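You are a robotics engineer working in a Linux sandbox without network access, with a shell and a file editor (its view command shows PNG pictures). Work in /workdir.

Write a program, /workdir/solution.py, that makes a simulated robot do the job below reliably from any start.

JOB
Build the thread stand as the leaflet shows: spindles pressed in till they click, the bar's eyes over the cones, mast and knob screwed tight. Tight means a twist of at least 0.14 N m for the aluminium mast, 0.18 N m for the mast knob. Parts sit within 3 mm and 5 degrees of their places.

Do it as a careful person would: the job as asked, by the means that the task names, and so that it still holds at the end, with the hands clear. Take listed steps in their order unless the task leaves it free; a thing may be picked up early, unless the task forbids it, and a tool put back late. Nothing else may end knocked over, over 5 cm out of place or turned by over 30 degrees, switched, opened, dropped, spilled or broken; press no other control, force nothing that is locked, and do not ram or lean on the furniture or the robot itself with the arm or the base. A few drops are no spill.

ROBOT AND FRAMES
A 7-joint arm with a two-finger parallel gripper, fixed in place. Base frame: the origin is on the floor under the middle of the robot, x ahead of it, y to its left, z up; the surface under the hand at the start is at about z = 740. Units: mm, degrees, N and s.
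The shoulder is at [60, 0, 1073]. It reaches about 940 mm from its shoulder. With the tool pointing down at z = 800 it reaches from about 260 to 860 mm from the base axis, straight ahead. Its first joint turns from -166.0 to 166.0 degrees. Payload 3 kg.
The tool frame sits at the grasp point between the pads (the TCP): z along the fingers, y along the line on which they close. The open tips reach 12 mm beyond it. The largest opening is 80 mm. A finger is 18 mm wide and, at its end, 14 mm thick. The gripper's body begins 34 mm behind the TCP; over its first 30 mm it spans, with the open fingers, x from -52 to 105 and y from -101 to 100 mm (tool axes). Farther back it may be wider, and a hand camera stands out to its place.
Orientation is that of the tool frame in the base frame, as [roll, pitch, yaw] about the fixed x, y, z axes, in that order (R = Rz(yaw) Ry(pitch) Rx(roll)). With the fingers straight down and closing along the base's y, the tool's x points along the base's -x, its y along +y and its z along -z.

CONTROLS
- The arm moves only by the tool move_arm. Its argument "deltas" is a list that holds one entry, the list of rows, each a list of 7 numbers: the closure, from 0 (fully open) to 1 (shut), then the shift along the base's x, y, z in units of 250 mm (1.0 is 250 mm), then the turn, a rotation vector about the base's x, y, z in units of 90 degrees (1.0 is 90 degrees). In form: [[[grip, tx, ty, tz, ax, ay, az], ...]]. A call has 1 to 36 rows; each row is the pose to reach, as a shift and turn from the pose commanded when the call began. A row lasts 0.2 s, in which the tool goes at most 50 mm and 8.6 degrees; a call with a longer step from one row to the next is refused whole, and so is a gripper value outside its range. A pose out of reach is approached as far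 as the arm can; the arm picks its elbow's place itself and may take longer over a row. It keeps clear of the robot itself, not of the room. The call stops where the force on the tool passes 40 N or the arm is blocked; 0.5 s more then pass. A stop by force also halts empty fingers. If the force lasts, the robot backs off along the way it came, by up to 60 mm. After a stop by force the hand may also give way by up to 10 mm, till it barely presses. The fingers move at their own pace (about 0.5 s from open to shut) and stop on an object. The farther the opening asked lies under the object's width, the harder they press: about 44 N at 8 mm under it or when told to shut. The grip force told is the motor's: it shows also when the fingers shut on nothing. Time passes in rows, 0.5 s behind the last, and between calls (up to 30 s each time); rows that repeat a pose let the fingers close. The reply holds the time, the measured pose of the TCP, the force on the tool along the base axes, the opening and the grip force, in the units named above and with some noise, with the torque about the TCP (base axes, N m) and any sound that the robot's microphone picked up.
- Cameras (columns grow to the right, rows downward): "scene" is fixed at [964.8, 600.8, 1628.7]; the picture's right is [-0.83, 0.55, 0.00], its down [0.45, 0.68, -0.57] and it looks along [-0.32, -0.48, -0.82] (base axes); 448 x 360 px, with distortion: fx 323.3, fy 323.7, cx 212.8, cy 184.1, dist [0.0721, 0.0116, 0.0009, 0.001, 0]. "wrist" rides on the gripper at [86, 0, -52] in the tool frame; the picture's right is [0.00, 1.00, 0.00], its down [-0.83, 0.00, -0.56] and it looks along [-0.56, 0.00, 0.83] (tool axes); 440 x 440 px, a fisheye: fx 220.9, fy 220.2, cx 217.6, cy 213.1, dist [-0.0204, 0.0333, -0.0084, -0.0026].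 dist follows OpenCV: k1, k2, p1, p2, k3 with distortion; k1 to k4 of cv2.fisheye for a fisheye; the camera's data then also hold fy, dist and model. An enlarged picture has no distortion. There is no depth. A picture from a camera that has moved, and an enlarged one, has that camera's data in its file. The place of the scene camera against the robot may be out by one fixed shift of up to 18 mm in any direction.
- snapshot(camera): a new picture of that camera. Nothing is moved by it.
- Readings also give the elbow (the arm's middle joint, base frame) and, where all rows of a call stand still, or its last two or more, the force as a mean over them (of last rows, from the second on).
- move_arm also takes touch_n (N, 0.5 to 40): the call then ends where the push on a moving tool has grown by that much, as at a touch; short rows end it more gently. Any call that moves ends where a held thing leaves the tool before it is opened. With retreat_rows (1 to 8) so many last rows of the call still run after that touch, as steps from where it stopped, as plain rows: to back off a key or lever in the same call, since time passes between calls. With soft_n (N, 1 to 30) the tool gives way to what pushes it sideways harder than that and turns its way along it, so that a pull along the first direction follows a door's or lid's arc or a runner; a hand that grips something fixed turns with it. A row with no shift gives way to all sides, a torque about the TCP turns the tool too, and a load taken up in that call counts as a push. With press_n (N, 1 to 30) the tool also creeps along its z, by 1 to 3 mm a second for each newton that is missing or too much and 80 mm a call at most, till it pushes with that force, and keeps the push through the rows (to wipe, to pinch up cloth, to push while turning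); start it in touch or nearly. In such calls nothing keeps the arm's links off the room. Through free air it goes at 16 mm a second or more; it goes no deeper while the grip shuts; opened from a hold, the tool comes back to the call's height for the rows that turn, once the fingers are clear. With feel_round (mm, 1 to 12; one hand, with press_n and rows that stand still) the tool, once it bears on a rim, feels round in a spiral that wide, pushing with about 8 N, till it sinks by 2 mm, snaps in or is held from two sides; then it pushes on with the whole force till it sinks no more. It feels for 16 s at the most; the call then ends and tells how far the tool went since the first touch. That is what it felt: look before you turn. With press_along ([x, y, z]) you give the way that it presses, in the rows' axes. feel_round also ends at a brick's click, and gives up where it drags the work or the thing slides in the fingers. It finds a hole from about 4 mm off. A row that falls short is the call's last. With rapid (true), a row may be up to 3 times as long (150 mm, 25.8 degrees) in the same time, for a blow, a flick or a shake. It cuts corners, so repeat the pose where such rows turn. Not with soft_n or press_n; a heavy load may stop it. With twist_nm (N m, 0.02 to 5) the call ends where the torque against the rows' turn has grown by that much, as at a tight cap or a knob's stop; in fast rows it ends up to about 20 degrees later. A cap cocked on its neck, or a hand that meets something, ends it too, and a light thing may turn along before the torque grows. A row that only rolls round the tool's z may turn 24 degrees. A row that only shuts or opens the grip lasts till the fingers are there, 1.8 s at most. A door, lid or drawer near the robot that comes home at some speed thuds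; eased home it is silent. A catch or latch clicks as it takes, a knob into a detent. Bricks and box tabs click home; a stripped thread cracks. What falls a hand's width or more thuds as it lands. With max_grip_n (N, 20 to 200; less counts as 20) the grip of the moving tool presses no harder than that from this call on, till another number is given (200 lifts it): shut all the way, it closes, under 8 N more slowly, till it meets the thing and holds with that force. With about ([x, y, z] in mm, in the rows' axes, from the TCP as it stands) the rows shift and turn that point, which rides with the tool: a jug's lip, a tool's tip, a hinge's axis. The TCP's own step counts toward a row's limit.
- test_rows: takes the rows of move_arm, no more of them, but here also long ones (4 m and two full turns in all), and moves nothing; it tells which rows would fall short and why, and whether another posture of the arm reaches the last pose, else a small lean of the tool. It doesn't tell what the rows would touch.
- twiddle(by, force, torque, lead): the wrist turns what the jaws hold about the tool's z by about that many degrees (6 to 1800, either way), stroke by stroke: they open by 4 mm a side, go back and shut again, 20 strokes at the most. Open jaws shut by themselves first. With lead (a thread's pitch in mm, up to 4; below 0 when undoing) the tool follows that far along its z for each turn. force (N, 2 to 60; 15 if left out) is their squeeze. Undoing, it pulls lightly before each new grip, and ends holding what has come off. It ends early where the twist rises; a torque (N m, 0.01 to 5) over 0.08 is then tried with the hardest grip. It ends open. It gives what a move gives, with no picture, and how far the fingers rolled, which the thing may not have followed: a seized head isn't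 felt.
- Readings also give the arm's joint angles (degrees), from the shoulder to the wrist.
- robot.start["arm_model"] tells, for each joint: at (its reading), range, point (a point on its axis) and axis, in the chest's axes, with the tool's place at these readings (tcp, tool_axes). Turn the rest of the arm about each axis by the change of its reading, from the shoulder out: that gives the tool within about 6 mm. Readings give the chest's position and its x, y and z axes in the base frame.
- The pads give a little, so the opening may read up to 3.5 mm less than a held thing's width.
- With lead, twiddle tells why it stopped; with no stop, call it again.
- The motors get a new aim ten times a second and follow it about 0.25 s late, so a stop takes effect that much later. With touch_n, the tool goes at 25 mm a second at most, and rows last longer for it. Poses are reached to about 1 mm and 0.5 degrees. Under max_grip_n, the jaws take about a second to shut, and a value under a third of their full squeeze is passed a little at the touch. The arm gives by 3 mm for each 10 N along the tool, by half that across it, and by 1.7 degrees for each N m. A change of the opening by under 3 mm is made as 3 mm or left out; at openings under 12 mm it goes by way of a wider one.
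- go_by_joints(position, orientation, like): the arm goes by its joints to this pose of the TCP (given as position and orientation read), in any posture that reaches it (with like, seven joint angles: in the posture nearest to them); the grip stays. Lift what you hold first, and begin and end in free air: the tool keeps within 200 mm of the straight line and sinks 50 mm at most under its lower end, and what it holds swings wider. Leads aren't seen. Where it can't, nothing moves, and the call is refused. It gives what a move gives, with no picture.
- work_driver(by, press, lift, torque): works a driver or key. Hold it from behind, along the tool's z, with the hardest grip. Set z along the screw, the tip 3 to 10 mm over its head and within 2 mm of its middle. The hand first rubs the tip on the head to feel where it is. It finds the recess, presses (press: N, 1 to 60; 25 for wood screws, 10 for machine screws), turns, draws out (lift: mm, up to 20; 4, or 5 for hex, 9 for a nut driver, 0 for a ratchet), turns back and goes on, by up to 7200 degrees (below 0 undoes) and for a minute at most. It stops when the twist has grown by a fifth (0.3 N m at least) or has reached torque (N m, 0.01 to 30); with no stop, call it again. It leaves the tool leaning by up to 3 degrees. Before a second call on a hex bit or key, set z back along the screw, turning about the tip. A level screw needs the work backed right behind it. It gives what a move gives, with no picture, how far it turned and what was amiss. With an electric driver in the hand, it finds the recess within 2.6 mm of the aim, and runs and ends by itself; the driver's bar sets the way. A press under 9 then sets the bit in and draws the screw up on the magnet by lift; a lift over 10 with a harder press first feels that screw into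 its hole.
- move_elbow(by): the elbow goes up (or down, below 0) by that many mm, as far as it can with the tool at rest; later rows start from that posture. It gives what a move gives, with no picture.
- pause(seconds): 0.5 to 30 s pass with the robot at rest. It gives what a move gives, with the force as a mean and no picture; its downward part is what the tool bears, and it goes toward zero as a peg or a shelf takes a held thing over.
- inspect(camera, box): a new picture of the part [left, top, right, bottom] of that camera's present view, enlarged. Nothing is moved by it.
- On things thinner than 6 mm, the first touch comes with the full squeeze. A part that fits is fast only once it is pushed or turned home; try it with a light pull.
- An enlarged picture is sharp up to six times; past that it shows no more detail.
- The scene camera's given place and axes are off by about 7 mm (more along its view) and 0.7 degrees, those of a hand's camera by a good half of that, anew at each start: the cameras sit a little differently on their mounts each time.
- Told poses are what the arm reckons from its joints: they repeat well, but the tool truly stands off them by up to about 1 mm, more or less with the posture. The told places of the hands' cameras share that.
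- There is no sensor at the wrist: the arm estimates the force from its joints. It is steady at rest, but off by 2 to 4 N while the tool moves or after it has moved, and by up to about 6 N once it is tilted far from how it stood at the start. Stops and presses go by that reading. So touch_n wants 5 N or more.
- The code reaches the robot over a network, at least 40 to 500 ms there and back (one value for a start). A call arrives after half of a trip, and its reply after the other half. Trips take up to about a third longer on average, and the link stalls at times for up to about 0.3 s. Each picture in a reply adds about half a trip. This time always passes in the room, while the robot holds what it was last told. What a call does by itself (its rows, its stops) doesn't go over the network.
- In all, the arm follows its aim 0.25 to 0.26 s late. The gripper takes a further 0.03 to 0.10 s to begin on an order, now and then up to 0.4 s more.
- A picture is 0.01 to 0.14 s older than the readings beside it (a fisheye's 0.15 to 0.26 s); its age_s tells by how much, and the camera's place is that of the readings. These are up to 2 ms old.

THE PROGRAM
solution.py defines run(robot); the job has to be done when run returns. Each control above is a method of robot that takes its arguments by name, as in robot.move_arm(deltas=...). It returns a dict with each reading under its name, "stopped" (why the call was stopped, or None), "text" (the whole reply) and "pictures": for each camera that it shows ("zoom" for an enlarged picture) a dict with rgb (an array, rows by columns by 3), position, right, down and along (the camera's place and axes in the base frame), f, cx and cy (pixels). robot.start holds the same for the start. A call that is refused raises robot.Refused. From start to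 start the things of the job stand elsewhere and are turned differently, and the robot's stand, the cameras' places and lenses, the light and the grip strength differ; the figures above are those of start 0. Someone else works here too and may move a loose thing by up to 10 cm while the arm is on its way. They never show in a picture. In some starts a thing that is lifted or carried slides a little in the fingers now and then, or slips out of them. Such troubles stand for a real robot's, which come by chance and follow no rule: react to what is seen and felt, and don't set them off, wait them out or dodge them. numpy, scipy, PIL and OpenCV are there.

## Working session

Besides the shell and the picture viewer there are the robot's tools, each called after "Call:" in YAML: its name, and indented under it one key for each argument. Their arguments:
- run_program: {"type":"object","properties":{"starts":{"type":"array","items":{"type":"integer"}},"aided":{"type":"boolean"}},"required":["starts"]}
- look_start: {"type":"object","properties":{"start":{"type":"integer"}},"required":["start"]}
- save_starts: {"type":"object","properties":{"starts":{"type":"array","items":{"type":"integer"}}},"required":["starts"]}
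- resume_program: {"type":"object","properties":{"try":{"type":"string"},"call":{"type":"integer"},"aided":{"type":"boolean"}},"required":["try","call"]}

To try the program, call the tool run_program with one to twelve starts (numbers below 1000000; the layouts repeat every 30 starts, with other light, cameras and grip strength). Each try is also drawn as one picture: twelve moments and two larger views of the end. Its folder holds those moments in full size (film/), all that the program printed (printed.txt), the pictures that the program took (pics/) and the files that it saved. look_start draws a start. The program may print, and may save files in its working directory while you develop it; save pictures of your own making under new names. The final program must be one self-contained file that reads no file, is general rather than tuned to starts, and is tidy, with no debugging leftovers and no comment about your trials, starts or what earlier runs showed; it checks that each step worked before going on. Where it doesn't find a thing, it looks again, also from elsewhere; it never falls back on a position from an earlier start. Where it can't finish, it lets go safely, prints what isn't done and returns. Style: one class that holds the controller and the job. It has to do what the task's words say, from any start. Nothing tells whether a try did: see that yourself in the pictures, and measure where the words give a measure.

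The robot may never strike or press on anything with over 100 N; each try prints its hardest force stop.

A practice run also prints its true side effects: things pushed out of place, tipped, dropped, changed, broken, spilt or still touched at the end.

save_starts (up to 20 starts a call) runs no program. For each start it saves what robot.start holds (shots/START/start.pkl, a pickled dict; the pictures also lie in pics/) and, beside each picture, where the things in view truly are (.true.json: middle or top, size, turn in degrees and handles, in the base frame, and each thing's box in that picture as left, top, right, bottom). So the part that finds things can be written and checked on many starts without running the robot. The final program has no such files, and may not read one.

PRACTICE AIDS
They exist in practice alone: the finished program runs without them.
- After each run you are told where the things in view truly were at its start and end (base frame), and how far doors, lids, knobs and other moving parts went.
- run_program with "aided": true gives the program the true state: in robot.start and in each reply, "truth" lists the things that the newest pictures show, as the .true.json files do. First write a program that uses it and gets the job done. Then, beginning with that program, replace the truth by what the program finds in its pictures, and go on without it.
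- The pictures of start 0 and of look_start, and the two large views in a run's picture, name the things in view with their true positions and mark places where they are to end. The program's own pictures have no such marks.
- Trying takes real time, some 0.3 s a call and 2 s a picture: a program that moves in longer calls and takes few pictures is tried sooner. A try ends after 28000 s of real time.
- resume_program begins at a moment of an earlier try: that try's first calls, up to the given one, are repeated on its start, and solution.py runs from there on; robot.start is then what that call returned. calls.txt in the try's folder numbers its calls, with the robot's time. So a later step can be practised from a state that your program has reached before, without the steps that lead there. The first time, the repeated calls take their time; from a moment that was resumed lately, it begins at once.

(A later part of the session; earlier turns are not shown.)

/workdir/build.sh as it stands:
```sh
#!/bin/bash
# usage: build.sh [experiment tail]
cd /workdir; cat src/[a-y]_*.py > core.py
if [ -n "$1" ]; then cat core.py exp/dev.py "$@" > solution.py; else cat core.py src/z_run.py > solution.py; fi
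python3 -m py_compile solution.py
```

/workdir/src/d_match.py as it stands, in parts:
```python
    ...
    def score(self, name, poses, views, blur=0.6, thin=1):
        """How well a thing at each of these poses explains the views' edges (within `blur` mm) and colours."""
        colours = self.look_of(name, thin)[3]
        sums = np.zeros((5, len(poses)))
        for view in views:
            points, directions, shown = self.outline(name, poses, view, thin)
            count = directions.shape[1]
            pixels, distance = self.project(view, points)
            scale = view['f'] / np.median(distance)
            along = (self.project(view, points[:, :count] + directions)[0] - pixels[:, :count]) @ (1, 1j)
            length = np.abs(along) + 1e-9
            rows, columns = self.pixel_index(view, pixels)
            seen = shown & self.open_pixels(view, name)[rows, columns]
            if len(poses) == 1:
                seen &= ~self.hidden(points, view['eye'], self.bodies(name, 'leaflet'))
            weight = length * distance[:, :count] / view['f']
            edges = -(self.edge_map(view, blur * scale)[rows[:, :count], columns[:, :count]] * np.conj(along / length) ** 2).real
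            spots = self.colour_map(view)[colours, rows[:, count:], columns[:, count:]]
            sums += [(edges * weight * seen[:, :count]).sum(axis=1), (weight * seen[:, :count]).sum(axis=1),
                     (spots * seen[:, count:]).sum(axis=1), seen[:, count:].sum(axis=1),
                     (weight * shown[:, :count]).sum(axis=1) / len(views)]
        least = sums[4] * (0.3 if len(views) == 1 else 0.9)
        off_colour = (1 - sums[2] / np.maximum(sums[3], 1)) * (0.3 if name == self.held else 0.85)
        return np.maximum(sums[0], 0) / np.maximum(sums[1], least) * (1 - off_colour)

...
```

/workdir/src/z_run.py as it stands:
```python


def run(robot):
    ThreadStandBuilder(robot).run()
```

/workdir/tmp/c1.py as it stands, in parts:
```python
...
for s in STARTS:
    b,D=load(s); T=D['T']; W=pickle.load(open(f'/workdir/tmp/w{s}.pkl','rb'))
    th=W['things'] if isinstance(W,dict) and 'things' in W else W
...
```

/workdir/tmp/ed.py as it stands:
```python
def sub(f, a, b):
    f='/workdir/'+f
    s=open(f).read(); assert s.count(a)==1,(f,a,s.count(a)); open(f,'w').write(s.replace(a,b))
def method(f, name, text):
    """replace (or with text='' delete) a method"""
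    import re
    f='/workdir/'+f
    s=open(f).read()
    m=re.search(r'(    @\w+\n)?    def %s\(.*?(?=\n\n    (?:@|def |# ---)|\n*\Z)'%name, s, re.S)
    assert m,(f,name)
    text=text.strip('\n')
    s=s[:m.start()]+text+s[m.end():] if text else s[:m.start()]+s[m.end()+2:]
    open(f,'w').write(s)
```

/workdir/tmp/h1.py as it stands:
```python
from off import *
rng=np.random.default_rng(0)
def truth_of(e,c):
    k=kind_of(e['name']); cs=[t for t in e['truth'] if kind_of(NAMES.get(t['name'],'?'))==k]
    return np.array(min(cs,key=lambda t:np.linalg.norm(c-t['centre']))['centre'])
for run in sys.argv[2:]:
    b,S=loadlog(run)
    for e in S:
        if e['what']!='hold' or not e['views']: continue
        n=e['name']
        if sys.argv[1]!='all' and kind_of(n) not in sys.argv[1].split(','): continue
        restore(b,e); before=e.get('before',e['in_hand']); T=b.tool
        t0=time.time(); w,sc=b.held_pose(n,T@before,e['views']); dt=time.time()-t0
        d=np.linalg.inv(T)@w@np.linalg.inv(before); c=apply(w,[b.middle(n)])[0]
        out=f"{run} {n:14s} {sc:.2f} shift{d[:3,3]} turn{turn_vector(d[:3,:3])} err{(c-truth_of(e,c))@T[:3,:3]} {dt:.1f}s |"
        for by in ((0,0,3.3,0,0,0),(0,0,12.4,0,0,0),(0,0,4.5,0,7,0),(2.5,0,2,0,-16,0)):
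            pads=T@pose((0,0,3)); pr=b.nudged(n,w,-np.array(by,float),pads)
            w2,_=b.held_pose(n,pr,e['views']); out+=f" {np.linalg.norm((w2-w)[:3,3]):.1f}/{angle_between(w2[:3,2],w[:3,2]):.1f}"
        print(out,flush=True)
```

```bash
cd /workdir && python3 - <<'EOF'
import sys; sys.path.insert(0,'/workdir/tmp')
from ed import *
D='src/d_match.py'
sub(D,"            weight = length * distance[:, :count] / view['f']\n            edges","            weight = (0.25 * length + np.abs(along.real) if name == self.held else length) * distance[:, :count] / view['f']\n            edges")
EOF
./build.sh exp/job.py; python3 tmp/h1.py all 013 014_start7 014_start8 | sed 's/014_start/s/; s/  */ /g' | cut -c1-160
```

```text
013 first spindle 0.54 shift[-0. -0.23 0.38] turn[0.02 0.08 0. ] err[ 0.81 -0.29 0.63] 0.4s | 0.0/0.0 0.0/0.0 12.7/5.5 0.9/1.0
013 second spindle 0.52 shift[ 0.07 -0.22 0.17] turn[-0. 0.45 0. ] err[-0.14 -0.22 0.33] 0.3s | 10.4/4.4 12.0/5.8 11.8/5.5 10.8/6.0
013 mast 0.28 shift[ 0. 0.01 -0.21] turn[-0.01 0.35 -0. ] err[-0.11 0.61 -0.01] 0.4s | 0.2/0.0 0.2/0.0 0.5/0.4 0.7/0.8
013 first holder 0.47 shift[ 0.11 -0.39 -0.68] turn[0.01 0.22 0. ] err[-0.55 -0.07 0.58] 0.4s | 0.1/0.1 0.2/0.1 0.4/0.4 1.9/0.5
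013 second holder 0.43 shift[0.27 0.19 0.57] turn[-0.03 0.24 -0. ] err[0.09 0.07 0.26] 0.4s | 0.4/0.2 0.4/0.2 0.3/0.9 0.6/0.7
013 red cone 0.39 shift[-0.05 -0.24 0.11] turn[-0.04 -0.21 -0. ] err[-0.58 -0.08 0.22] 0.5s | 0.6/0.4 0.6/0.5 1.0/0.4 1.0/1.0
013 blue cone 0.43 shift[-0.05 0.02 0.07] turn[-0. 0.09 0. ] err[0.57 0.17 0.37] 0.4s | 0.0/0.0 0.1/0.0 0.4/0.1 0.9/0.8
013 bar 0.50 shift[ 0.31 -0.54 -0.31] turn[-0.01 -0.1 0.05] err[-0.5 -0.69 0.31] 0.2s | 0.6/0.2 0.9/0.4 2.4/8.6 15.0/50.9
013 knob 0.56 shift[ 0.12 -0.01 -0. ] turn[ 0.01 -0.41 0.01] err[-1.51 0.03 0.92] 0.3s | 0.1/0.1 0.1/0.1 0.7/0.9 2.6/1.0
s7 first spindle 0.47 shift[ 0.14 -0.42 17.85] turn[-0.14 0.47 0. ] err[-0.13 -0.58 0.18] 0.5s | 0.1/0.1 0.1/0.1 0.3/0.3 4.1/3.5
s7 first spindle 0.49 shift[ 0.03 -0.65 -0.19] turn[-0.13 0.54 -0. ] err[ 0.69 -1.09 -0.32] 0.5s | 0.1/0.1 0.1/0.1 0.2/0.1 10.9/7.6
s7 second spindle 0.39 shift[-0.07 -0.34 -0.51] turn[-0.2 -0.42 0. ] err[-0.48 -1.65 0.69] 0.6s | 5.9/2.1 6.1/2.3 5.5/2.5 20.6/15.3
s7 second spindle 0.38 shift[-0.01 -0.84 5.65] turn[-0.19 -0.16 -0. ] err[-0.21 -1.35 -0.67] 0.5s | 0.1/0.1 0.1/0.1 5.4/2.5 17.3/12.8
s7 second spindle 0.41 shift[-0.02 -0.22 0.17] turn[-0.22 -0.08 -0. ] err[ 0.16 -1.21 0.1 ] 0.5s | 0.1/0.1 0.1/0.1 3.9/1.7 17.2/16.3
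s7 mast 0.42 shift[ 0.12 -0.52 -0.46] turn[-0.34 0.39 0. ] err[ 0.28 -0.97 -0.36] 0.8s | 0.1/0.0 0.1/0.0 6.3/2.1 13.7/5.5
s7 first holder 0.38 shift[-0.01 -0.89 -0.5 ] turn[-0.05 0.16 -0. ] err[ 0.07 -1.2 -0.23] 0.4s | 0.0/0.1 0.0/0.1 0.5/0.3 1.8/0.7
s7 second holder 0.37 shift[-0.04 -0.65 -0.45] turn[-0.03 0.38 -0. ] err[-0.46 0.2 0.22] 0.4s | 0.0/0.1 0.0/0.1 0.5/0.3 1.8/0.6
s7 red cone 0.37 shift[ 0.05 -0.66 -0.42] turn[-0.04 -0.01 0. ] err[-0.59 -0.72 -0.09] 0.8s | 0.3/0.3 0.2/0.2 0.2/0.2 0.6/1.4
s7 blue cone 0.34 shift[ 0.19 -0.52 -1.05] turn[-0.01 -0.29 -0. ] err[-0.16 0.55 -0.3 ] 0.8s | 0.2/0.2 0.4/0.3 0.6/0.2 1.0/1.0
s7 bar 0.49 shift[-0.06 -0.67 2.46] turn[-0. -0.15 -0.14] err[ 0.8 -1.49 0.29] 0.5s | 0.1/0.0 0.0/0.0 0.7/0.2 0.1/0.1
s7 bar 0.49 shift[-0.09 -1.02 -0.06] turn[ 0. -0.13 -0.13] err[-0.19 -1.87 -0. ] 0.5s | 0.1/0.0 0.0/0.0 0.6/0.2 0.1/0.1
s7 knob 0.52 shift[-0.06 -0.43 -0.11] turn[ 0. -0.03 0. ] err[ 0.04 -0.64 0.15] 0.3s | 0.1/0.0 0.1/0.0 0.8/0.7 0.3/0.9
s8 first spindle 0.49 shift[-0. -0.16 0.06] turn[0. 0.15 0. ] err[0.05 0.34 0.56] 0.5s | 0.0/0.0 0.0/0.0 0.3/0.4 0.9/1.0
s8 second spindle 0.53 shift[ 0.03 0.07 -0.37] turn[-0.06 0.32 0. ] err[0.34 0.12 0.17] 0.5s | 0.1/0.0 0.1/0.0 0.2/0.1 0.9/0.9
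s8 mast 0.38 shift[-0.04 0.26 -0.69] turn[ 0.11 0.01 -0. ] err[ 0.43 0.01 -0.67] 0.7s | 0.0/0.0 0.0/0.0 1.9/0.5 14.9/5.9
s8 first holder 0.40 shift[ 0.1 0.03 -0.03] turn[-0.05 0.37 0. ] err[ 0.27 0.09 -0.13] 0.3s | 0.2/0.2 0.2/0.2 0.7/0.4 0.5/0.7
s8 second holder 0.38 shift[ 0.09 0.32 -0.35] turn[ 0.05 0.28 -0. ] err[-0.49 0.05 -0.38] 0.3s | 0.1/0.1 0.2/0.1 0.3/0.7 0.4/0.5
s8 red cone 0.37 shift[ 0.05 0.4 -0.33] turn[ 0.03 -0.6 0. ] err[0.41 0.41 0.29] 0.7s | 0.6/0.1 0.6/0.1 0.3/0.6 0.6/1.1
s8 blue cone 0.41 shift[-0.19 0.05 -0.16] turn[-0.15 -0.14 -0. ] err[-0.64 0.52 -0.16] 0.7s | 0.2/0.1 0.3/0.2 0.3/0.2 1.7/0.3
s8 bar 0.43 shift[ 0.03 -0.03 -0.19] turn[ 0. -0.15 0.15] err[-0.43 0.58 -0.27] 0.4s | 0.1/0.0 0.1/0.0 0.5/0.2 9.4/28.8
s8 knob 0.54 shift[-0.13 0.07 0.98] turn[ 0. 0.44 -0. ] err[-0.04 0.34 -0.24] 0.3s | 0.1/0.5 0.1/0.4 0.6/0.8 2.1/0.6
```

```bash
cd /workdir; wc -l src/*.py; cat build.sh
```

```text
  263 src/a_head.py
  280 src/b_motion.py
   88 src/c_camera.py
  258 src/d_match.py
  135 src/e_find.py
   97 src/f_plan.py
  212 src/g_handle.py
   95 src/h_job.py
    4 src/z_run.py
 1432 total
#!/bin/bash
# usage: build.sh [experiment tail]
cd /workdir; cat src/[a-y]_*.py > core.py
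if [ -n "$1" ]; then cat core.py exp/dev.py "$@" > solution.py; else cat core.py src/z_run.py > solution.py; fi
python3 -m py_compile solution.py
```

```bash
cd /workdir; cat src/a_head.py src/b_motion.py
```

```text
"""Builds the thread stand in the leaflet's order: spindles, mast, holders, cones, bar, knob.

Lengths are in mm, angles in degrees, poses are 4 x 4 matrices in the base frame. A thing's own
frame has its origin in the middle of its underside and z pointing to its top.
"""
import itertools
from collections import namedtuple

import cv2
import numpy as np
from scipy.spatial.transform import Rotation

UP = np.array([0.0, 0.0, 1.0])
TABLE = 740.0
BOARD = 8.0

# The foot: its x runs from the red marks to the blue ones.
SOCKET_X, SOCKET_TOP = 58.0, 30.0
# Where parts are kept on their board, the rack. The other board is the tray.
ON_RACK = {'first spindle': (-70, 45, 8), 'second spindle': (-10, 45, 8), 'mast': (62, 45, 8), 'bar': (-25, -45, 16)}

# Bodies for the collision checks: rounds are (x, y, z0, z1, r0, r1), boxes (x0, x1, y0, y1, z0, z1).
ROUNDS = {
    'spindle': [(0, 0, 0, 105, 6, 6)],
    'mast': [(0, 0, 0, 20, 9, 9), (0, 0, 20, 148, 6, 6), (0, 0, 148, 174, 12, 12), (0, 0, 174, 192, 3, 3)],
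    'holder': [(0, 0, 0, 3, 28, 28), (0, 0, 3, 32, 17.3, 15)],
    'cone': [(0, 0, 0, 6, 21, 21), (0, 0, 6, 99, 27, 18.7), (0, 0, 99, 105, 11.5, 11.5)],
    'knob': [(0, 0, 0, 16, 15, 15)],
    'foot': [(-58, 0, 16, 30, 13, 13), (58, 0, 16, 30, 13, 13), (0, 0, 16, 22, 12, 12), (0, 0, 22, 35, 4, 4)],
    'rack': [(-70, 45, 8, 23, 13, 13), (-10, 45, 8, 23, 13, 13), (62, 45, 8, 28, 15.5, 15.5)],
}
BOXES = {
    'foot': [(-100, 100, -47.5, 47.5, 0, 16)],
    'bar': [(-70, 70, -10, 10, 0, 8)],
    'tray': [(-100, 100, -85, 85, 0, 8)],
    'rack': [(-100, 100, -85, 85, 0, 8), (-68, -60, -63, -27, 8, 16), (10, 18, -63, -27, 8, 16)],
}
# The leaflet is a wedge: its printed face rises from y = 0 and leans back along +y.
LEAFLET_HALF, LEAFLET_LEAN, LEAFLET_TOP, LEAFLET_DEPTH = 210.0, 153.0, 265.0, 193.0

# The hand in the tool frame, and one finger from its pad's face outward.
HAND_BOXES = [(-20, 20, -101, 101, -55, -34), (-23, 23, -101, 101, -80, -55), (-26, 26, -101, 103, -112, -80),
              (-13, 13, 44, 103, -128, -112), (-38, 38, -88, -20, -148, -111), (-52, -30, -17, 17, -84, -47),
              (76, 108, -12, 12, -84, -51), (26, 52, -5, 5, -100, -80), (52, 78, -5, 5, -89, -69)]
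HAND_ROUNDS = [(0, 0, -160, -111, 45, 45), (0, 0, -111, -94, 32, 32)]
FINGER_BOXES = [(-9, 9, 0, 14, -7, 12), (-10, 10, 8, 21, -17, -7), (-11, 11, 11, 27, -34, -17)]
CAMERA_AT = np.array([86.0, 0.0, -52.0])
CAMERA_ALONG = np.array([-0.5629, 0.0, 0.8265])

# Colours as ranges of log(red / green), log(blue / green) and log(brightness / the picture's median).
COLOURS = {
    'red': (0.45, 9, -0.5, 0.4, -9, 9), 'blue': (-9, 0.1, 0.3, 9, -9, 9), 'yellow': (-0.1, 0.33, -9, -0.55, -9, 9),
    'orange': (0.37, 1.1, -9, -0.55, -9, 9), 'wood': (-0.02, 0.45, -1.0, -0.08, -0.6, 9),
    'white': (-0.06, 0.17, -0.2, 0.12, -0.05, 9), 'iron': (-0.03, 0.4, -0.3, 0.25, -9, 0.1),
    'metal': (-0.2, 0.3, -0.5, 0.2, -9, 9), 'mat': (-0.4, -0.02, -0.35, 0.1, -9, 9),
}
# What shows of a turned part: rings (z, r), flanks (z0, r0, z1, r1) and belts of colour (z, r, colour).
TURNED = {
    'spindle': ([(105, 5), (104, 6), (1, 6)], [(2, 6, 103, 6)], [(z, 6, 'wood') for z in (25, 50, 75, 100)]),
    'mast': ([(191.3, 2), (174, 12), (151, 12), (18, 9), (0, 9)],
             [(1, 9, 17, 9), (22, 6, 146, 6), (151, 12, 173, 12), (176, 3, 189, 3)],
             [(60, 6, 'metal'), (120, 6, 'metal'), (160, 12, 'metal')]),
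    'holder': ([(31.1, 6.5), (32, 13.5), (3, 28), (0.5, 28), (0, 6.5)], [(4, 17.3, 30, 15)],
               [(32, 11, 'white'), (3, 23, 'white'), (0, 20, 'white'), (18, 16, 'white')]),
    'cone': ([(105, 11.5), (105, 10), (98.5, 17.5), (96, 18.7), (7.7, 26.9), (0, 20.8)],
             [(9, 26.9, 95, 18.8), (100, 11.8, 105, 11.5)],
             [(15, 26.4, None), (40, 24, None), (65, 22, None), (90, 19.6, None)]),
    'knob': ([(16, 12.1), (12, 14.7), (0, 14.7), (0, 3)], [(1, 14.9, 11, 14.9)],
             [(16, 8, 'orange'), (6, 15, 'orange'), (0, 10, 'orange')]),
}
# How a thing may rest, as (tilt of its z, height of its middle), and the slack of its pose about that.
RESTS = {
    'spindle': [(0, 52.5), (90, 6)], 'mast': [(0, 96), (89, 11)], 'holder': [(0, 16), (180, 16), (115, 19)],
    'cone': [(0, 52.5), (95, 22.5), (180, 52.5)], 'knob': [(0, 8), (90, 15), (180, 8)], 'bar': [(0, 4)],
    'foot': [(0, 17.5)], 'tray': [(0, 4)], 'leaflet': [(0, LEAFLET_TOP / 2)],
}
FOUND = 0.27
FLAT_SLACK = np.array([5.0, 5, 0, 0, 0, 3])
FREE_SLACK = np.array([4.0, 4, 4, 8, 8, 8])
HELD_SLACK = np.array([0.15, 0.4, 0.5, 0.1, 0.4, 0.1])
SWINGS = np.array([1, 2, 3, 4.5, 6, 8, 10, 12.5, 15, 18, 21, 25, 30, 35, 40, 46, 52, 60])

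# The steps in the leaflet's order, each with the place of its part on the foot.
SEATS = {
    'first spindle': (-SOCKET_X, 0, 16), 'second spindle': (SOCKET_X, 0, 16), 'mast': (0, 0, 22),
    'first holder': (-SOCKET_X, 0, 30), 'second holder': (SOCKET_X, 0, 30),
    'red cone': (-SOCKET_X, 0, 33), 'blue cone': (SOCKET_X, 0, 33), 'bar': (0, 0, 197), 'knob': (0, 0, 205),
}
# How a part is handled: the points (x, z) to take it at; then, as heights over its seat, where it enters,
# where it is surely in and where the hand stops; last, the play of the fit.
Handling = namedtuple('Handling', 'points entry inside low play')
HANDLING = {
    'spindle': Handling([(0, 85), (0, 78), (0, 55)], 14, 7, 1.3, 1.8),
    'mast': Handling([(0, 168), (0, 160), (0, 120)], 13, 8.5, 5, 1.4),
    'holder': Handling([(0, 28), (0, 32), (0, 22)], 91, 75, 37, 1.8),
    'cone': Handling([(0, 86), (0, 77), (0, 62), (0, 46), (0, 30), (0, 17)], 88, 15, 0, 3.5),
    'bar': Handling([(0, 13.5), (0, 15), (24, 13.5), (-24, 13.5), (48, 14), (-48, 14)], 17, 9, 0, 1.1),
    'knob': Handling([(0, 15), (0, 17.5), (0, 10)], 9, 7.9, 6.5, 1.1),
}
GRIP_TILTS = (0, 12, 24, 36, 48, 60, 75, 90, 115, 135, 155)
# The twist that a thread is tightened to (N m), and its pitch.
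THREADS = {'mast': (0.3, 1.25), 'knob': (0.25, 1.0)}
HOVER = 25.0


def unit(v):
    v = np.asarray(v, float)
    return v / (np.linalg.norm(v, axis=-1, keepdims=True) + 1e-12)


def turn(vector):
    """Rotation matrices for rotation vectors in degrees."""
    vector = np.asarray(vector, float)
    return Rotation.from_rotvec(vector.reshape(-1, 3), degrees=True).as_matrix().reshape(vector.shape + (3,))


def turn_vector(matrix):
    return Rotation.from_matrix(matrix.reshape(-1, 3, 3)).as_rotvec(degrees=True).reshape(matrix.shape[:-1])


def pose(place=(0, 0, 0), axes=np.eye(3)):
    place, axes = np.asarray(place, float), np.asarray(axes, float)
    out = np.zeros(np.broadcast_shapes(place.shape[:-1], axes.shape[:-2]) + (4, 4))
    out[..., :3, :3], out[..., :3, 3], out[..., 3, 3] = axes, place, 1.0
    return out


def shifted(poses, by):
    return pose(poses[..., :3, 3] + by, poses[..., :3, :3])


def apply(poses, points):
    return np.asarray(points, float) @ np.swapaxes(poses[..., :3, :3], -1, -2) + poses[..., None, :3, 3]


def yawed(yaw):
    return turn(np.multiply.outer(yaw, UP))


def tool_axes(yaw, tilt=0.0):
    """The tool pointing down with its x at this yaw, then tilted so that the camera's side rises."""
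    return yawed(yaw) @ turn(np.multiply.outer(tilt, [0.0, -1.0, 0.0])) @ np.diag([1.0, -1.0, -1.0])


def swing(start, end):
    """The shortest rotation vector that takes one direction to another."""
    across = np.cross(start, end)
    angle = np.degrees(np.arctan2(np.linalg.norm(across, axis=-1), np.sum(start * end, axis=-1)))
    return unit(across) * angle[..., None]


def angle_between(a, b):
    return np.degrees(np.arccos(np.clip(np.sum(unit(a) * unit(b), axis=-1), -1, 1)))


def between(a, b, part):
    """Poses that lie these parts of the way from a to b."""
    part = np.asarray(part, float)[..., None]
    return pose(a[:3, 3] + part * (b - a)[:3, 3], turn(part * turn_vector(b[:3, :3] @ a[:3, :3].T)) @ a[:3, :3])


def near(a, b, distance, angle):
    return (np.linalg.norm(a[:3, 3] - b[:3, 3]) < distance
            and np.linalg.norm(turn_vector(a[:3, :3] @ b[:3, :3].T)) < angle)


def skin(boxes=(), rounds=(), gap=8.0):
    """Points on the surface of these bodies."""
    def spread(a, b):
        return np.linspace(a, b, max(2, int(np.ceil(abs(b - a) / gap)) + 1))
    points = []
    for box in boxes:
        grid = np.array(list(itertools.product(*(spread(*box[i:i + 2]) for i in (0, 2, 4)))))
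        points.append(grid[(np.isclose(grid, box[0::2]) | np.isclose(grid, box[1::2])).any(axis=1)])
    for x, y, z0, z1, r0, r1 in rounds:
        around = np.linspace(0, 2 * np.pi, max(8, int(2 * np.pi * r0 / gap)), endpoint=False)
        for z in spread(z0, z1):
            r = np.interp(z, (z0, z1), (r0, r1))
            points.append(np.c_[x + r * np.cos(around), y + r * np.sin(around), np.full(len(around), z)])
    return np.vstack(points)


def distance_to(kind, points):
    """Signed distance from points in a thing's own frame to its body."""
    def outside(*gaps):
        return np.sqrt(sum(np.maximum(g, 0) ** 2 for g in gaps)) + np.minimum(np.maximum.reduce(gaps), 0)
    x, y, z = np.moveaxis(points, -1, 0)
    if kind == 'leaflet':
        face = (z * LEAFLET_LEAN - y * LEAFLET_TOP) / np.hypot(LEAFLET_LEAN, LEAFLET_TOP)
        return outside(np.abs(x) - LEAFLET_HALF, np.maximum.reduce([face, z - LEAFLET_TOP, y - LEAFLET_DEPTH]))
    gaps = [outside(np.maximum(x0 - x, x - x1), np.maximum(y0 - y, y - y1), np.maximum(z0 - z, z - z1))
            for x0, x1, y0, y1, z0, z1 in BOXES.get(kind, ())]
    gaps += [outside(np.hypot(x - cx, y - cy) - np.interp(z, (z0, z1), (r0, r1)), np.maximum(z0 - z, z - z1))
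             for cx, cy, z0, z1, r0, r1 in ROUNDS.get(kind, ())]
    return np.minimum.reduce(gaps)


def ring(x, y, z, radius, count=16):
    around = np.linspace(0, 2 * np.pi, count, endpoint=False)
    cos, sin, zero = np.cos(around), np.sin(around), np.zeros(count)
    return np.c_[x + radius * cos, y + radius * sin, z + zero, -sin, cos, zero]


def stroke(start, end, gap=6.0):
    """Points and directions along a straight edge."""
    way = np.subtract(end, start)
    count = max(2, int(np.linalg.norm(way) / gap))
    return np.c_[start + np.outer((np.arange(count) + 0.5) / count, way), np.tile(unit(way), (count, 1))]


def oblong(x, y, z, half_x, half_y, gap=6.0, corner=0.0):
    edges = [stroke((x - half_x + corner, y + s * half_y, z), (x + half_x - corner, y + s * half_y, z), gap) for s in (-1, 1)]
    edges += [stroke((x + s * half_x, y - half_y + corner, z), (x + s * half_x, y + half_y - corner, z), gap) for s in (-1, 1)]
    return np.vstack(edges)


def flat_look(kind):
    """The edges (points and directions) and the colour spots of a thing that is not turned."""
    def spots(xs, ys, z, colour):
        return [((x, y, z), colour) for x in xs for y in ys]
    if kind == 'foot':
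        edges = [oblong(x, y, 16, 14, 4, 3.0) for x in (-SOCKET_X, SOCKET_X) for y in (-36, 36)]
        edges += [oblong(0, 0, 13, 100, 47.5, 9.0, 27)]
        edges += [ring(x, 0, SOCKET_TOP, r, 12) for x in (-SOCKET_X, SOCKET_X) for r in (13, 6.5)]
        colours = spots((-66, -50), (-36, 36), 16, 'red') + spots((50, 66), (-36, 36), 16, 'blue')
        colours += spots((-85, -28, 28, 85), (-18, 18), 16, 'iron')
    elif kind == 'bar':
        edges = [oblong(0, 0, 8, 70, 10, 4.0), ring(0, 0, 8, 3.5)]
        edges += [ring(x, 0, 8, r, 12) for x in (-SOCKET_X, SOCKET_X) for r in (4, 6)]
        colours = spots((-45, -30, -15, 15, 30, 45), (-4, 4), 8, 'yellow')
    elif kind == 'leaflet':
        corners = [[(x, 0, 1), (x, LEAFLET_LEAN, LEAFLET_TOP)] for x in (-LEAFLET_HALF, LEAFLET_HALF)]
        edges = [stroke(*side, 10.0) for side in corners] + [stroke(*side, 10.0) for side in zip(*corners)]
        colours = [spot for part in (0.03, 0.25, 0.5, 0.75, 0.97) for spot in
                   spots((-200, -140, -60, 60, 140, 200), [part * LEAFLET_LEAN], part * LEAFLET_TOP, 'white')]
    else:
        edges = [oblong(0, 0, BOARD, 100, 85, 9.0)]
        colours = spots((-90, -35, 30, 90), (-76, -10, 20, 76), BOARD, 'wood')
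    return np.vstack(edges), colours


def turned_look(kind, eye):
    """The same for a turned part, seen from an eye in the plane of its x and z."""
    rings, flanks, belts = TURNED[kind]
    edges = [ring(0, 0, z, r, int(12 + r)) for z, r in rings]
    for z0, r0, z1, r1 in flanks:
        cos = np.clip((r0 + (r1 - r0) / (z1 - z0) * (eye[2] - z0)) / eye[0], -1, 1)
        for sin in np.sqrt(1 - cos ** 2) * np.array([-1, 1]):
            edge = stroke((r0 * cos, r0 * sin, z0), (r1 * cos, r1 * sin, z1), 4.0)
            edges.append(edge * (1, 1, 1, *[sin != 0] * 3))
    return np.vstack(edges), [(point[:3], colour) for z, r, colour in belts for point in ring(0, 0, z, r, 7)]


def bearing_of(vector):
    return np.degrees(np.arctan2(vector[..., 1], vector[..., 0]))


def kind_of(name):
    return name.split()[-1]


class Setback(Exception):
    """A step did not work as planned; it may be tried again."""


class ThreadStandBuilder:

    def __init__(self, robot):
        self.robot = robot
        self.reading = robot.start
        self.aim = self.tool
        self.heard = ''
        model = robot.start['arm_model']
        chest = pose(robot.start['chest position'], np.array(robot.start['chest axes']).T)
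        self.joint_zero = np.array(model['at'], float)
        self.joint_range = np.array(model['range'], float)
        self.joint_points = apply(chest, model['point'])
        self.joint_axes = unit(np.array(model['axis']) @ chest[:3, :3].T)
        self.tool_zero = chest @ pose(model['tcp'], Rotation.from_matrix(np.array(model['tool_axes']).T).as_matrix())
        self.hand_skin = skin(HAND_BOXES, HAND_ROUNDS)
        self.finger_skin = skin(FINGER_BOXES, gap=6.0)
        self.closure = float(np.clip(1 - robot.start['gripper_width'] / 80, 0, 1))
        self.camera_error = np.zeros(6)
        self.floor = TABLE + LEAFLET_TOP
        self.overviews = []
        self.calibrated = False
        self.looks = {}
        self.things = {}
        self.held = None
        self.in_hand = None
        self.built = []
        self.lenses = {camera: self.view_of(picture, camera == 'wrist')
                       for camera, picture in robot.start['pictures'].items()}

    # ------------------------------------------------------------------ readings

    def call(self, control, **arguments):
        reply = getattr(self.robot, control)(**arguments)
        if 'position' in reply:
            self.reading = reply
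        self.heard += ' '.join(line for line in reply['text'].splitlines() if line.startswith('heard'))
        if self.held:
            self.things[self.held] = self.tool @ self.in_hand
        if control == 'twiddle':
            self.closure = float(np.clip(1 - self.opening / 80, 0, 1))
        if control == 'twiddle' or reply.get('stopped') or 'press_n' in arguments:
            self.aim = self.tool
        return reply

    @property
    def tool(self):
        axes = Rotation.from_euler('xyz', self.reading['orientation'], degrees=True).as_matrix()
        return pose(self.reading['position'], axes)

    @property
    def joints(self):
        return np.array(self.reading['joint angles'], float)

    @property
    def opening(self):
        return self.reading['gripper_width']

    # ------------------------------------------------------------------ kinematics

    def forward(self, joints):
        """The tool's poses and the joints' points and axes, for rows of joint angles."""
        angles = np.radians(joints - self.joint_zero)
        axes, shift = np.tile(np.eye(3), (len(joints), 1, 1)), np.zeros((len(joints), 3))
        points, directions = np.empty((2, len(joints), 7, 3))
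        for i, (point, (x, y, z)) in enumerate(zip(self.joint_points, self.joint_axes)):
            points[:, i], directions[:, i] = axes @ point + shift, axes @ (x, y, z)
            cross, angle = np.array([[0, -z, y], [z, 0, -x], [-y, x, 0]]), angles[:, i, None, None]
            axes = axes @ (np.eye(3) + np.sin(angle) * cross + (1 - np.cos(angle)) * (cross @ cross))
            shift = points[:, i] - axes @ point
        return pose(shift, axes) @ self.tool_zero, points, directions

    def converge(self, joints, goals, rounds, elbow_up=False):
        """Takes the least joint motion toward the goals, as the arm does. Gives joints and their room."""
        for _ in range(rounds + 1):
            tools, points, directions = self.forward(joints)
            miss = np.c_[(goals[:, :3, 3] - tools[:, :3, 3]) / 1000,
                         np.radians(turn_vector(goals[:, :3, :3] @ np.swapaxes(tools[:, :3, :3], 1, 2)))]
            slopes = np.concatenate([np.cross(directions, tools[:, None, :3, 3] - points) / 1000, directions], axis=2)
            if elbow_up:
                slopes[:, 2] = 0
            normal = np.swapaxes(slopes, 1, 2) @ slopes + 1e-4 * np.eye(6)
            step = np.degrees(slopes @ np.linalg.solve(normal, miss[..., None]))[..., 0]
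            joints = joints + step / np.maximum(1, np.abs(step).max(axis=1, keepdims=True) / 30)
        if elbow_up:
            joints[:, 6] = (joints[:, 6] - self.joint_range[6].mean() + 180) % 360 + self.joint_range[6].mean() - 180
        room = np.minimum(joints - self.joint_range[:, 0], self.joint_range[:, 1] - joints).min(axis=1)
        stretched, folded = joints[:, 3] - 36, 145 - joints[:, 5]
        return joints, np.where(np.abs(miss).max(axis=1) < 0.002, np.minimum.reduce([room, stretched, folded]), -90)

    def postures(self, goals):
        """Elbow-up joint angles for tool poses, with the degrees left to the nearest limit."""
        wrists = goals[:, :3, 3] - 200 * goals[:, :3, 2] - self.joint_points[0]
        bearing = bearing_of(wrists)
        seeds = np.tile([0.0, 20, 0, 100, 0, 60, 0], (len(goals), 1))
        seeds[:, 0], seeds[:, 6] = bearing, bearing + 180 - self.split(goals)[1]
        return self.converge(self.converge(seeds, goals, 10, elbow_up=True)[0], goals, 3)

    @staticmethod
    def split(poses):
        """A tool's orientation as the swing of its z from straight down, and the yaw before that swing."""
        lean = swing(-UP, poses[..., :3, 2])
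        level = np.swapaxes(turn(lean), -1, -2) @ poses[..., :3, :3]
        return lean, bearing_of(level[..., 0])

    # ------------------------------------------------------------------ clearance

    def clearance(self, tools, joints=None, opening=None, load=None, things=None, cap=30.0):
        """For each tool pose, the gap from hand, load (points in the tool frame) and arm to all around."""
        half = (self.opening if opening is None else opening) / 2
        finger = self.finger_skin + (0, half, 0)
        own = np.vstack([self.hand_skin, finger, finger * (1, -1, 1)] + ([] if load is None else [load]))
        points, radii = apply(tools, own), np.zeros(len(own))
        if joints is not None:
            centres, sizes = self.arm_balls(joints)
            points, radii = np.concatenate([points, centres], axis=1), np.r_[radii, sizes]
        points = points.astype(np.float32)
        gaps = np.minimum(cap, (points[..., 2] - radii).min(axis=1) - self.floor)
        for name, where in (self.things if things is None else things).items():
            if name == self.held:
                continue
            kind = kind_of(name)
            local = (points - where[:3, 3].astype(np.float32)) @ where[:3, :3].astype(np.float32)
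            low, high = self.bounds(kind)
            slack = (cap + radii)[:, None]
            rows, columns = np.nonzero(((local > low - slack) & (local < high + slack)).all(axis=2))
            if len(rows):
                doubt = 4.0 if kind == 'leaflet' else 0.0
                np.minimum.at(gaps, rows, distance_to(kind, local[rows, columns]) - radii[columns] - doubt)
        return gaps

    @staticmethod
    def bounds(kind):
        if kind == 'leaflet':
            return np.array([-LEAFLET_HALF, 0, 0]) - 8, np.array([LEAFLET_HALF, LEAFLET_DEPTH, LEAFLET_TOP]) + 8
        boxes = list(BOXES.get(kind, ())) + [(x - r, x + r, y - r, y + r, z0, z1)
                                             for x, y, z0, z1, r, _ in ROUNDS.get(kind, ())]
        return np.min(boxes, axis=0)[0::2], np.max(boxes, axis=0)[1::2]

    def arm_balls(self, joints):
        """Balls that enclose the arm from the elbow to the flange."""
        tools, points, directions = self.forward(joints)
        elbow, wrist, along, side = points[:, 3], points[:, 5], directions[:, 4], directions[:, 5]
        housing = [tools[:, :3, 3] - back * tools[:, :3, 2] for back in (180, 207, 235)]
        balls = [(centre, 50) for centre in housing]
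        balls += [(elbow + aside * directions[:, 3], 60) for aside in (-58, -20, 20, 58)]
        balls += [((housing[1] + wrist) / 2, 56)]
        balls += [(wrist - back * along + aside * side, size) for back, aside, size in
                  ((0, 0, 58), (0, 70, 58), (60, 82, 46), (115, 80, 46), (170, 55, 54), (215, 15, 60), (260, 0, 60),
                   (305, 0, 60))]
        return np.stack([centre for centre, _ in balls], axis=1), np.array([size for _, size in balls], float)

    @staticmethod
    def skin_of(name):
        return skin(BOXES.get(kind_of(name), ()), ROUNDS.get(kind_of(name), ()))

    def width_in(self, name, in_hand, margin=0.0):
        """How wide a part is between the pads, or within a margin about them."""
        x, y, z = apply(in_hand, skin(BOXES.get(kind_of(name), ()), ROUNDS.get(kind_of(name), ()), gap=3.0)).T
        return 2 * np.abs(y[(np.abs(x) < 9 + margin) & (np.abs(z - 3) < 9 + margin)]).max(initial=0)

    def opening_for(self, name, in_hand):
        return min(80.0, self.width_in(name, in_hand, 2.0) + 13)

    def load_points(self):
        """The held thing's surface in the tool frame."""
        return apply(self.in_hand, self.skin_of(self.held)) if self.held else None

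    # ------------------------------------------------------------------ moving

    def line(self, start, end, spin=0, step=40.0, turn_step=7.5):
        """Poses from start (left out) to end; spin adds whole turns of yaw to the shorter way round."""
        (lean0, yaw0), (lean1, yaw1) = self.split(start), self.split(end)
        yaw = (yaw1 - yaw0 + 180) % 360 - 180 + 360 * spin
        shift = end[:3, 3] - start[:3, 3]
        count = max(np.linalg.norm(shift) / step, (abs(yaw) + np.linalg.norm(lean1 - lean0)) / turn_step, 1)
        part = np.linspace(0, 1, int(np.ceil(count)) + 1)[1:]
        return pose(start[:3, 3] + part[:, None] * shift,
                    turn(lean0 + part[:, None] * (lean1 - lean0)) @ tool_axes(yaw0 + part * yaw))

    def run_rows(self, poses, **options):
        """Drives the tool through these poses, easing into the last. Gives the reason if it was stopped.

        Rows count from the pose last commanded, which is kept in self.aim and checked against the readings.
        """
        if not options:
            before = poses[-2] if len(poses) > 1 else self.aim
            poses = np.concatenate([poses[:-1], between(before, poses[-1], [0.6, 0.85, 0.95, 0.985, 1.0])])
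        poses = np.concatenate([poses, poses[-1:]])
        for chunk in np.array_split(poses, 1 + len(poses) // 20):
            rows = np.c_[np.full(len(chunk), self.closure), (chunk - self.aim)[:, :3, 3] / 250,
                         turn_vector(chunk[:, :3, :3] @ self.aim[:3, :3].T) / 90]
            stopped = self.call('move_arm', deltas=[rows.tolist()], **options)['stopped']
            if stopped:
                return stopped
            self.aim = chunk[-1]
        if np.linalg.norm(self.reading['force']) < 4.5:
            self.aim = between(self.aim, self.tool, 0.25 if near(self.aim, self.tool, 1.8, 0.8) else 0.9)
        return None

    def slide(self, goal, step=15.0, **options):
        """A straight move that may end at a touch. Gives the reason if it was stopped."""
        return self.run_rows(self.line(self.aim, goal, step=step, turn_step=5.0), **options)

    def set_opening(self, width, **options):
        self.closure = float(np.clip(1 - width / 80, 0, 1))
        return self.call('move_arm', deltas=[[[self.closure] + [0.0] * 6] * 2], **options)

    def routes(self, start, goal):
        """Corner poses of ways from start to goal, the low and short ones first."""
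        low = min(start[2, 3], goal[2, 3])
        outward = np.zeros(3)
        if 'leaflet' in self.things:
            outward = -self.things['leaflet'][:3, 1]
        yield [goal], 0
        for height in (low + 30, low + 70, low + 120, low + 180, 1080, 1160, 1240):
            above = [shifted(end, UP * max(0, height - end[2, 3])) for end in (start, goal)]
            yield above + [goal], 1
            for push in (70, 140):
                yield [above[0]] + [shifted(end, outward * push) for end in above] + [above[1], goal], 2
            for pull in (70, 160):
                inner = [shifted(end, -pull * unit(end[:3, 3] * (1, 1, 0))) for end in above]
                yield inner + [goal], 1

    def find_way(self, goal):
        """Rows to the goal that keep clear of all things and of the joints' limits, or None."""
        start, load = self.aim, self.load_points()
        goal_joints, _ = self.postures(goal[None])
        ends = self.clearance(np.array([start, goal]), np.array([self.joints, goal_joints[0]]), load=load)
        start_room = self.converge(self.joints[None], start[None], 1)[1][0]
        turn_needed = (self.split(goal)[1] - self.split(start)[1] + 180) % 360 - 180
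        change = goal_joints[0] - self.joints
        spin = int(np.round((change[0] + change[2] - change[6] - turn_needed) / 360))
        for (most, slope), (corners, turning_leg) in itertools.product(((20, 0.05), (8, 0)), self.routes(start, goal)):
            corners = [start] + corners
            legs = [self.line(a, b, spin * (i == turning_leg), 30.0 if self.held else 45.0)
                    for i, (a, b) in enumerate(zip(corners, corners[1:]))
                    if not np.allclose(a, b, atol=0.01) or (spin and i == turning_leg)]
            if not legs:
                return goal[None]
            rows = np.concatenate(legs)
            fine = np.concatenate([self.line(a, b, step=12.0, turn_step=4.0) for a, b in zip([start, *rows], rows)])

            def wanted(poses):
                away = [np.linalg.norm(poses[:, :3, 3] - end[:3, 3], axis=1) for end in (start, goal)]
                return np.minimum(most, np.minimum(*(gap - 1.5 + slope * d for gap, d in zip(ends, away))))
            if (self.clearance(fine, load=load) < wanted(fine)).any():
                continue
            joints = [self.joints]
            for row in rows:
                after, room = self.converge(joints[-1][None], row[None], 2)
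                if room[0] < min(3, start_room - 1):
                    break
                joints.append(after[0])
            else:
                if (self.clearance(rows, np.array(joints[1:]), load=load) >= wanted(rows) - 3).all():
                    return rows
        return None

    def lift_elbow(self, swivel=8.0):
        """Brings the elbow back to the top if it has swung aside by more than this."""
        if abs(self.joints[2]) > swivel:
            self.call('move_elbow', by=150)

    def travel(self, goal):
        """Takes the tool to a pose in free air."""
        self.lift_elbow(30)
        rows = self.find_way(goal)
        if rows is None:
            self.lift_elbow(0)
            rows = self.find_way(goal)
        if rows is None:
            raise Setback('no clear way')
        self.follow(rows)

    def follow(self, rows):
        stopped = self.run_rows(rows)
        if stopped:
            raise Setback(f'stopped on the way: {stopped}')
```

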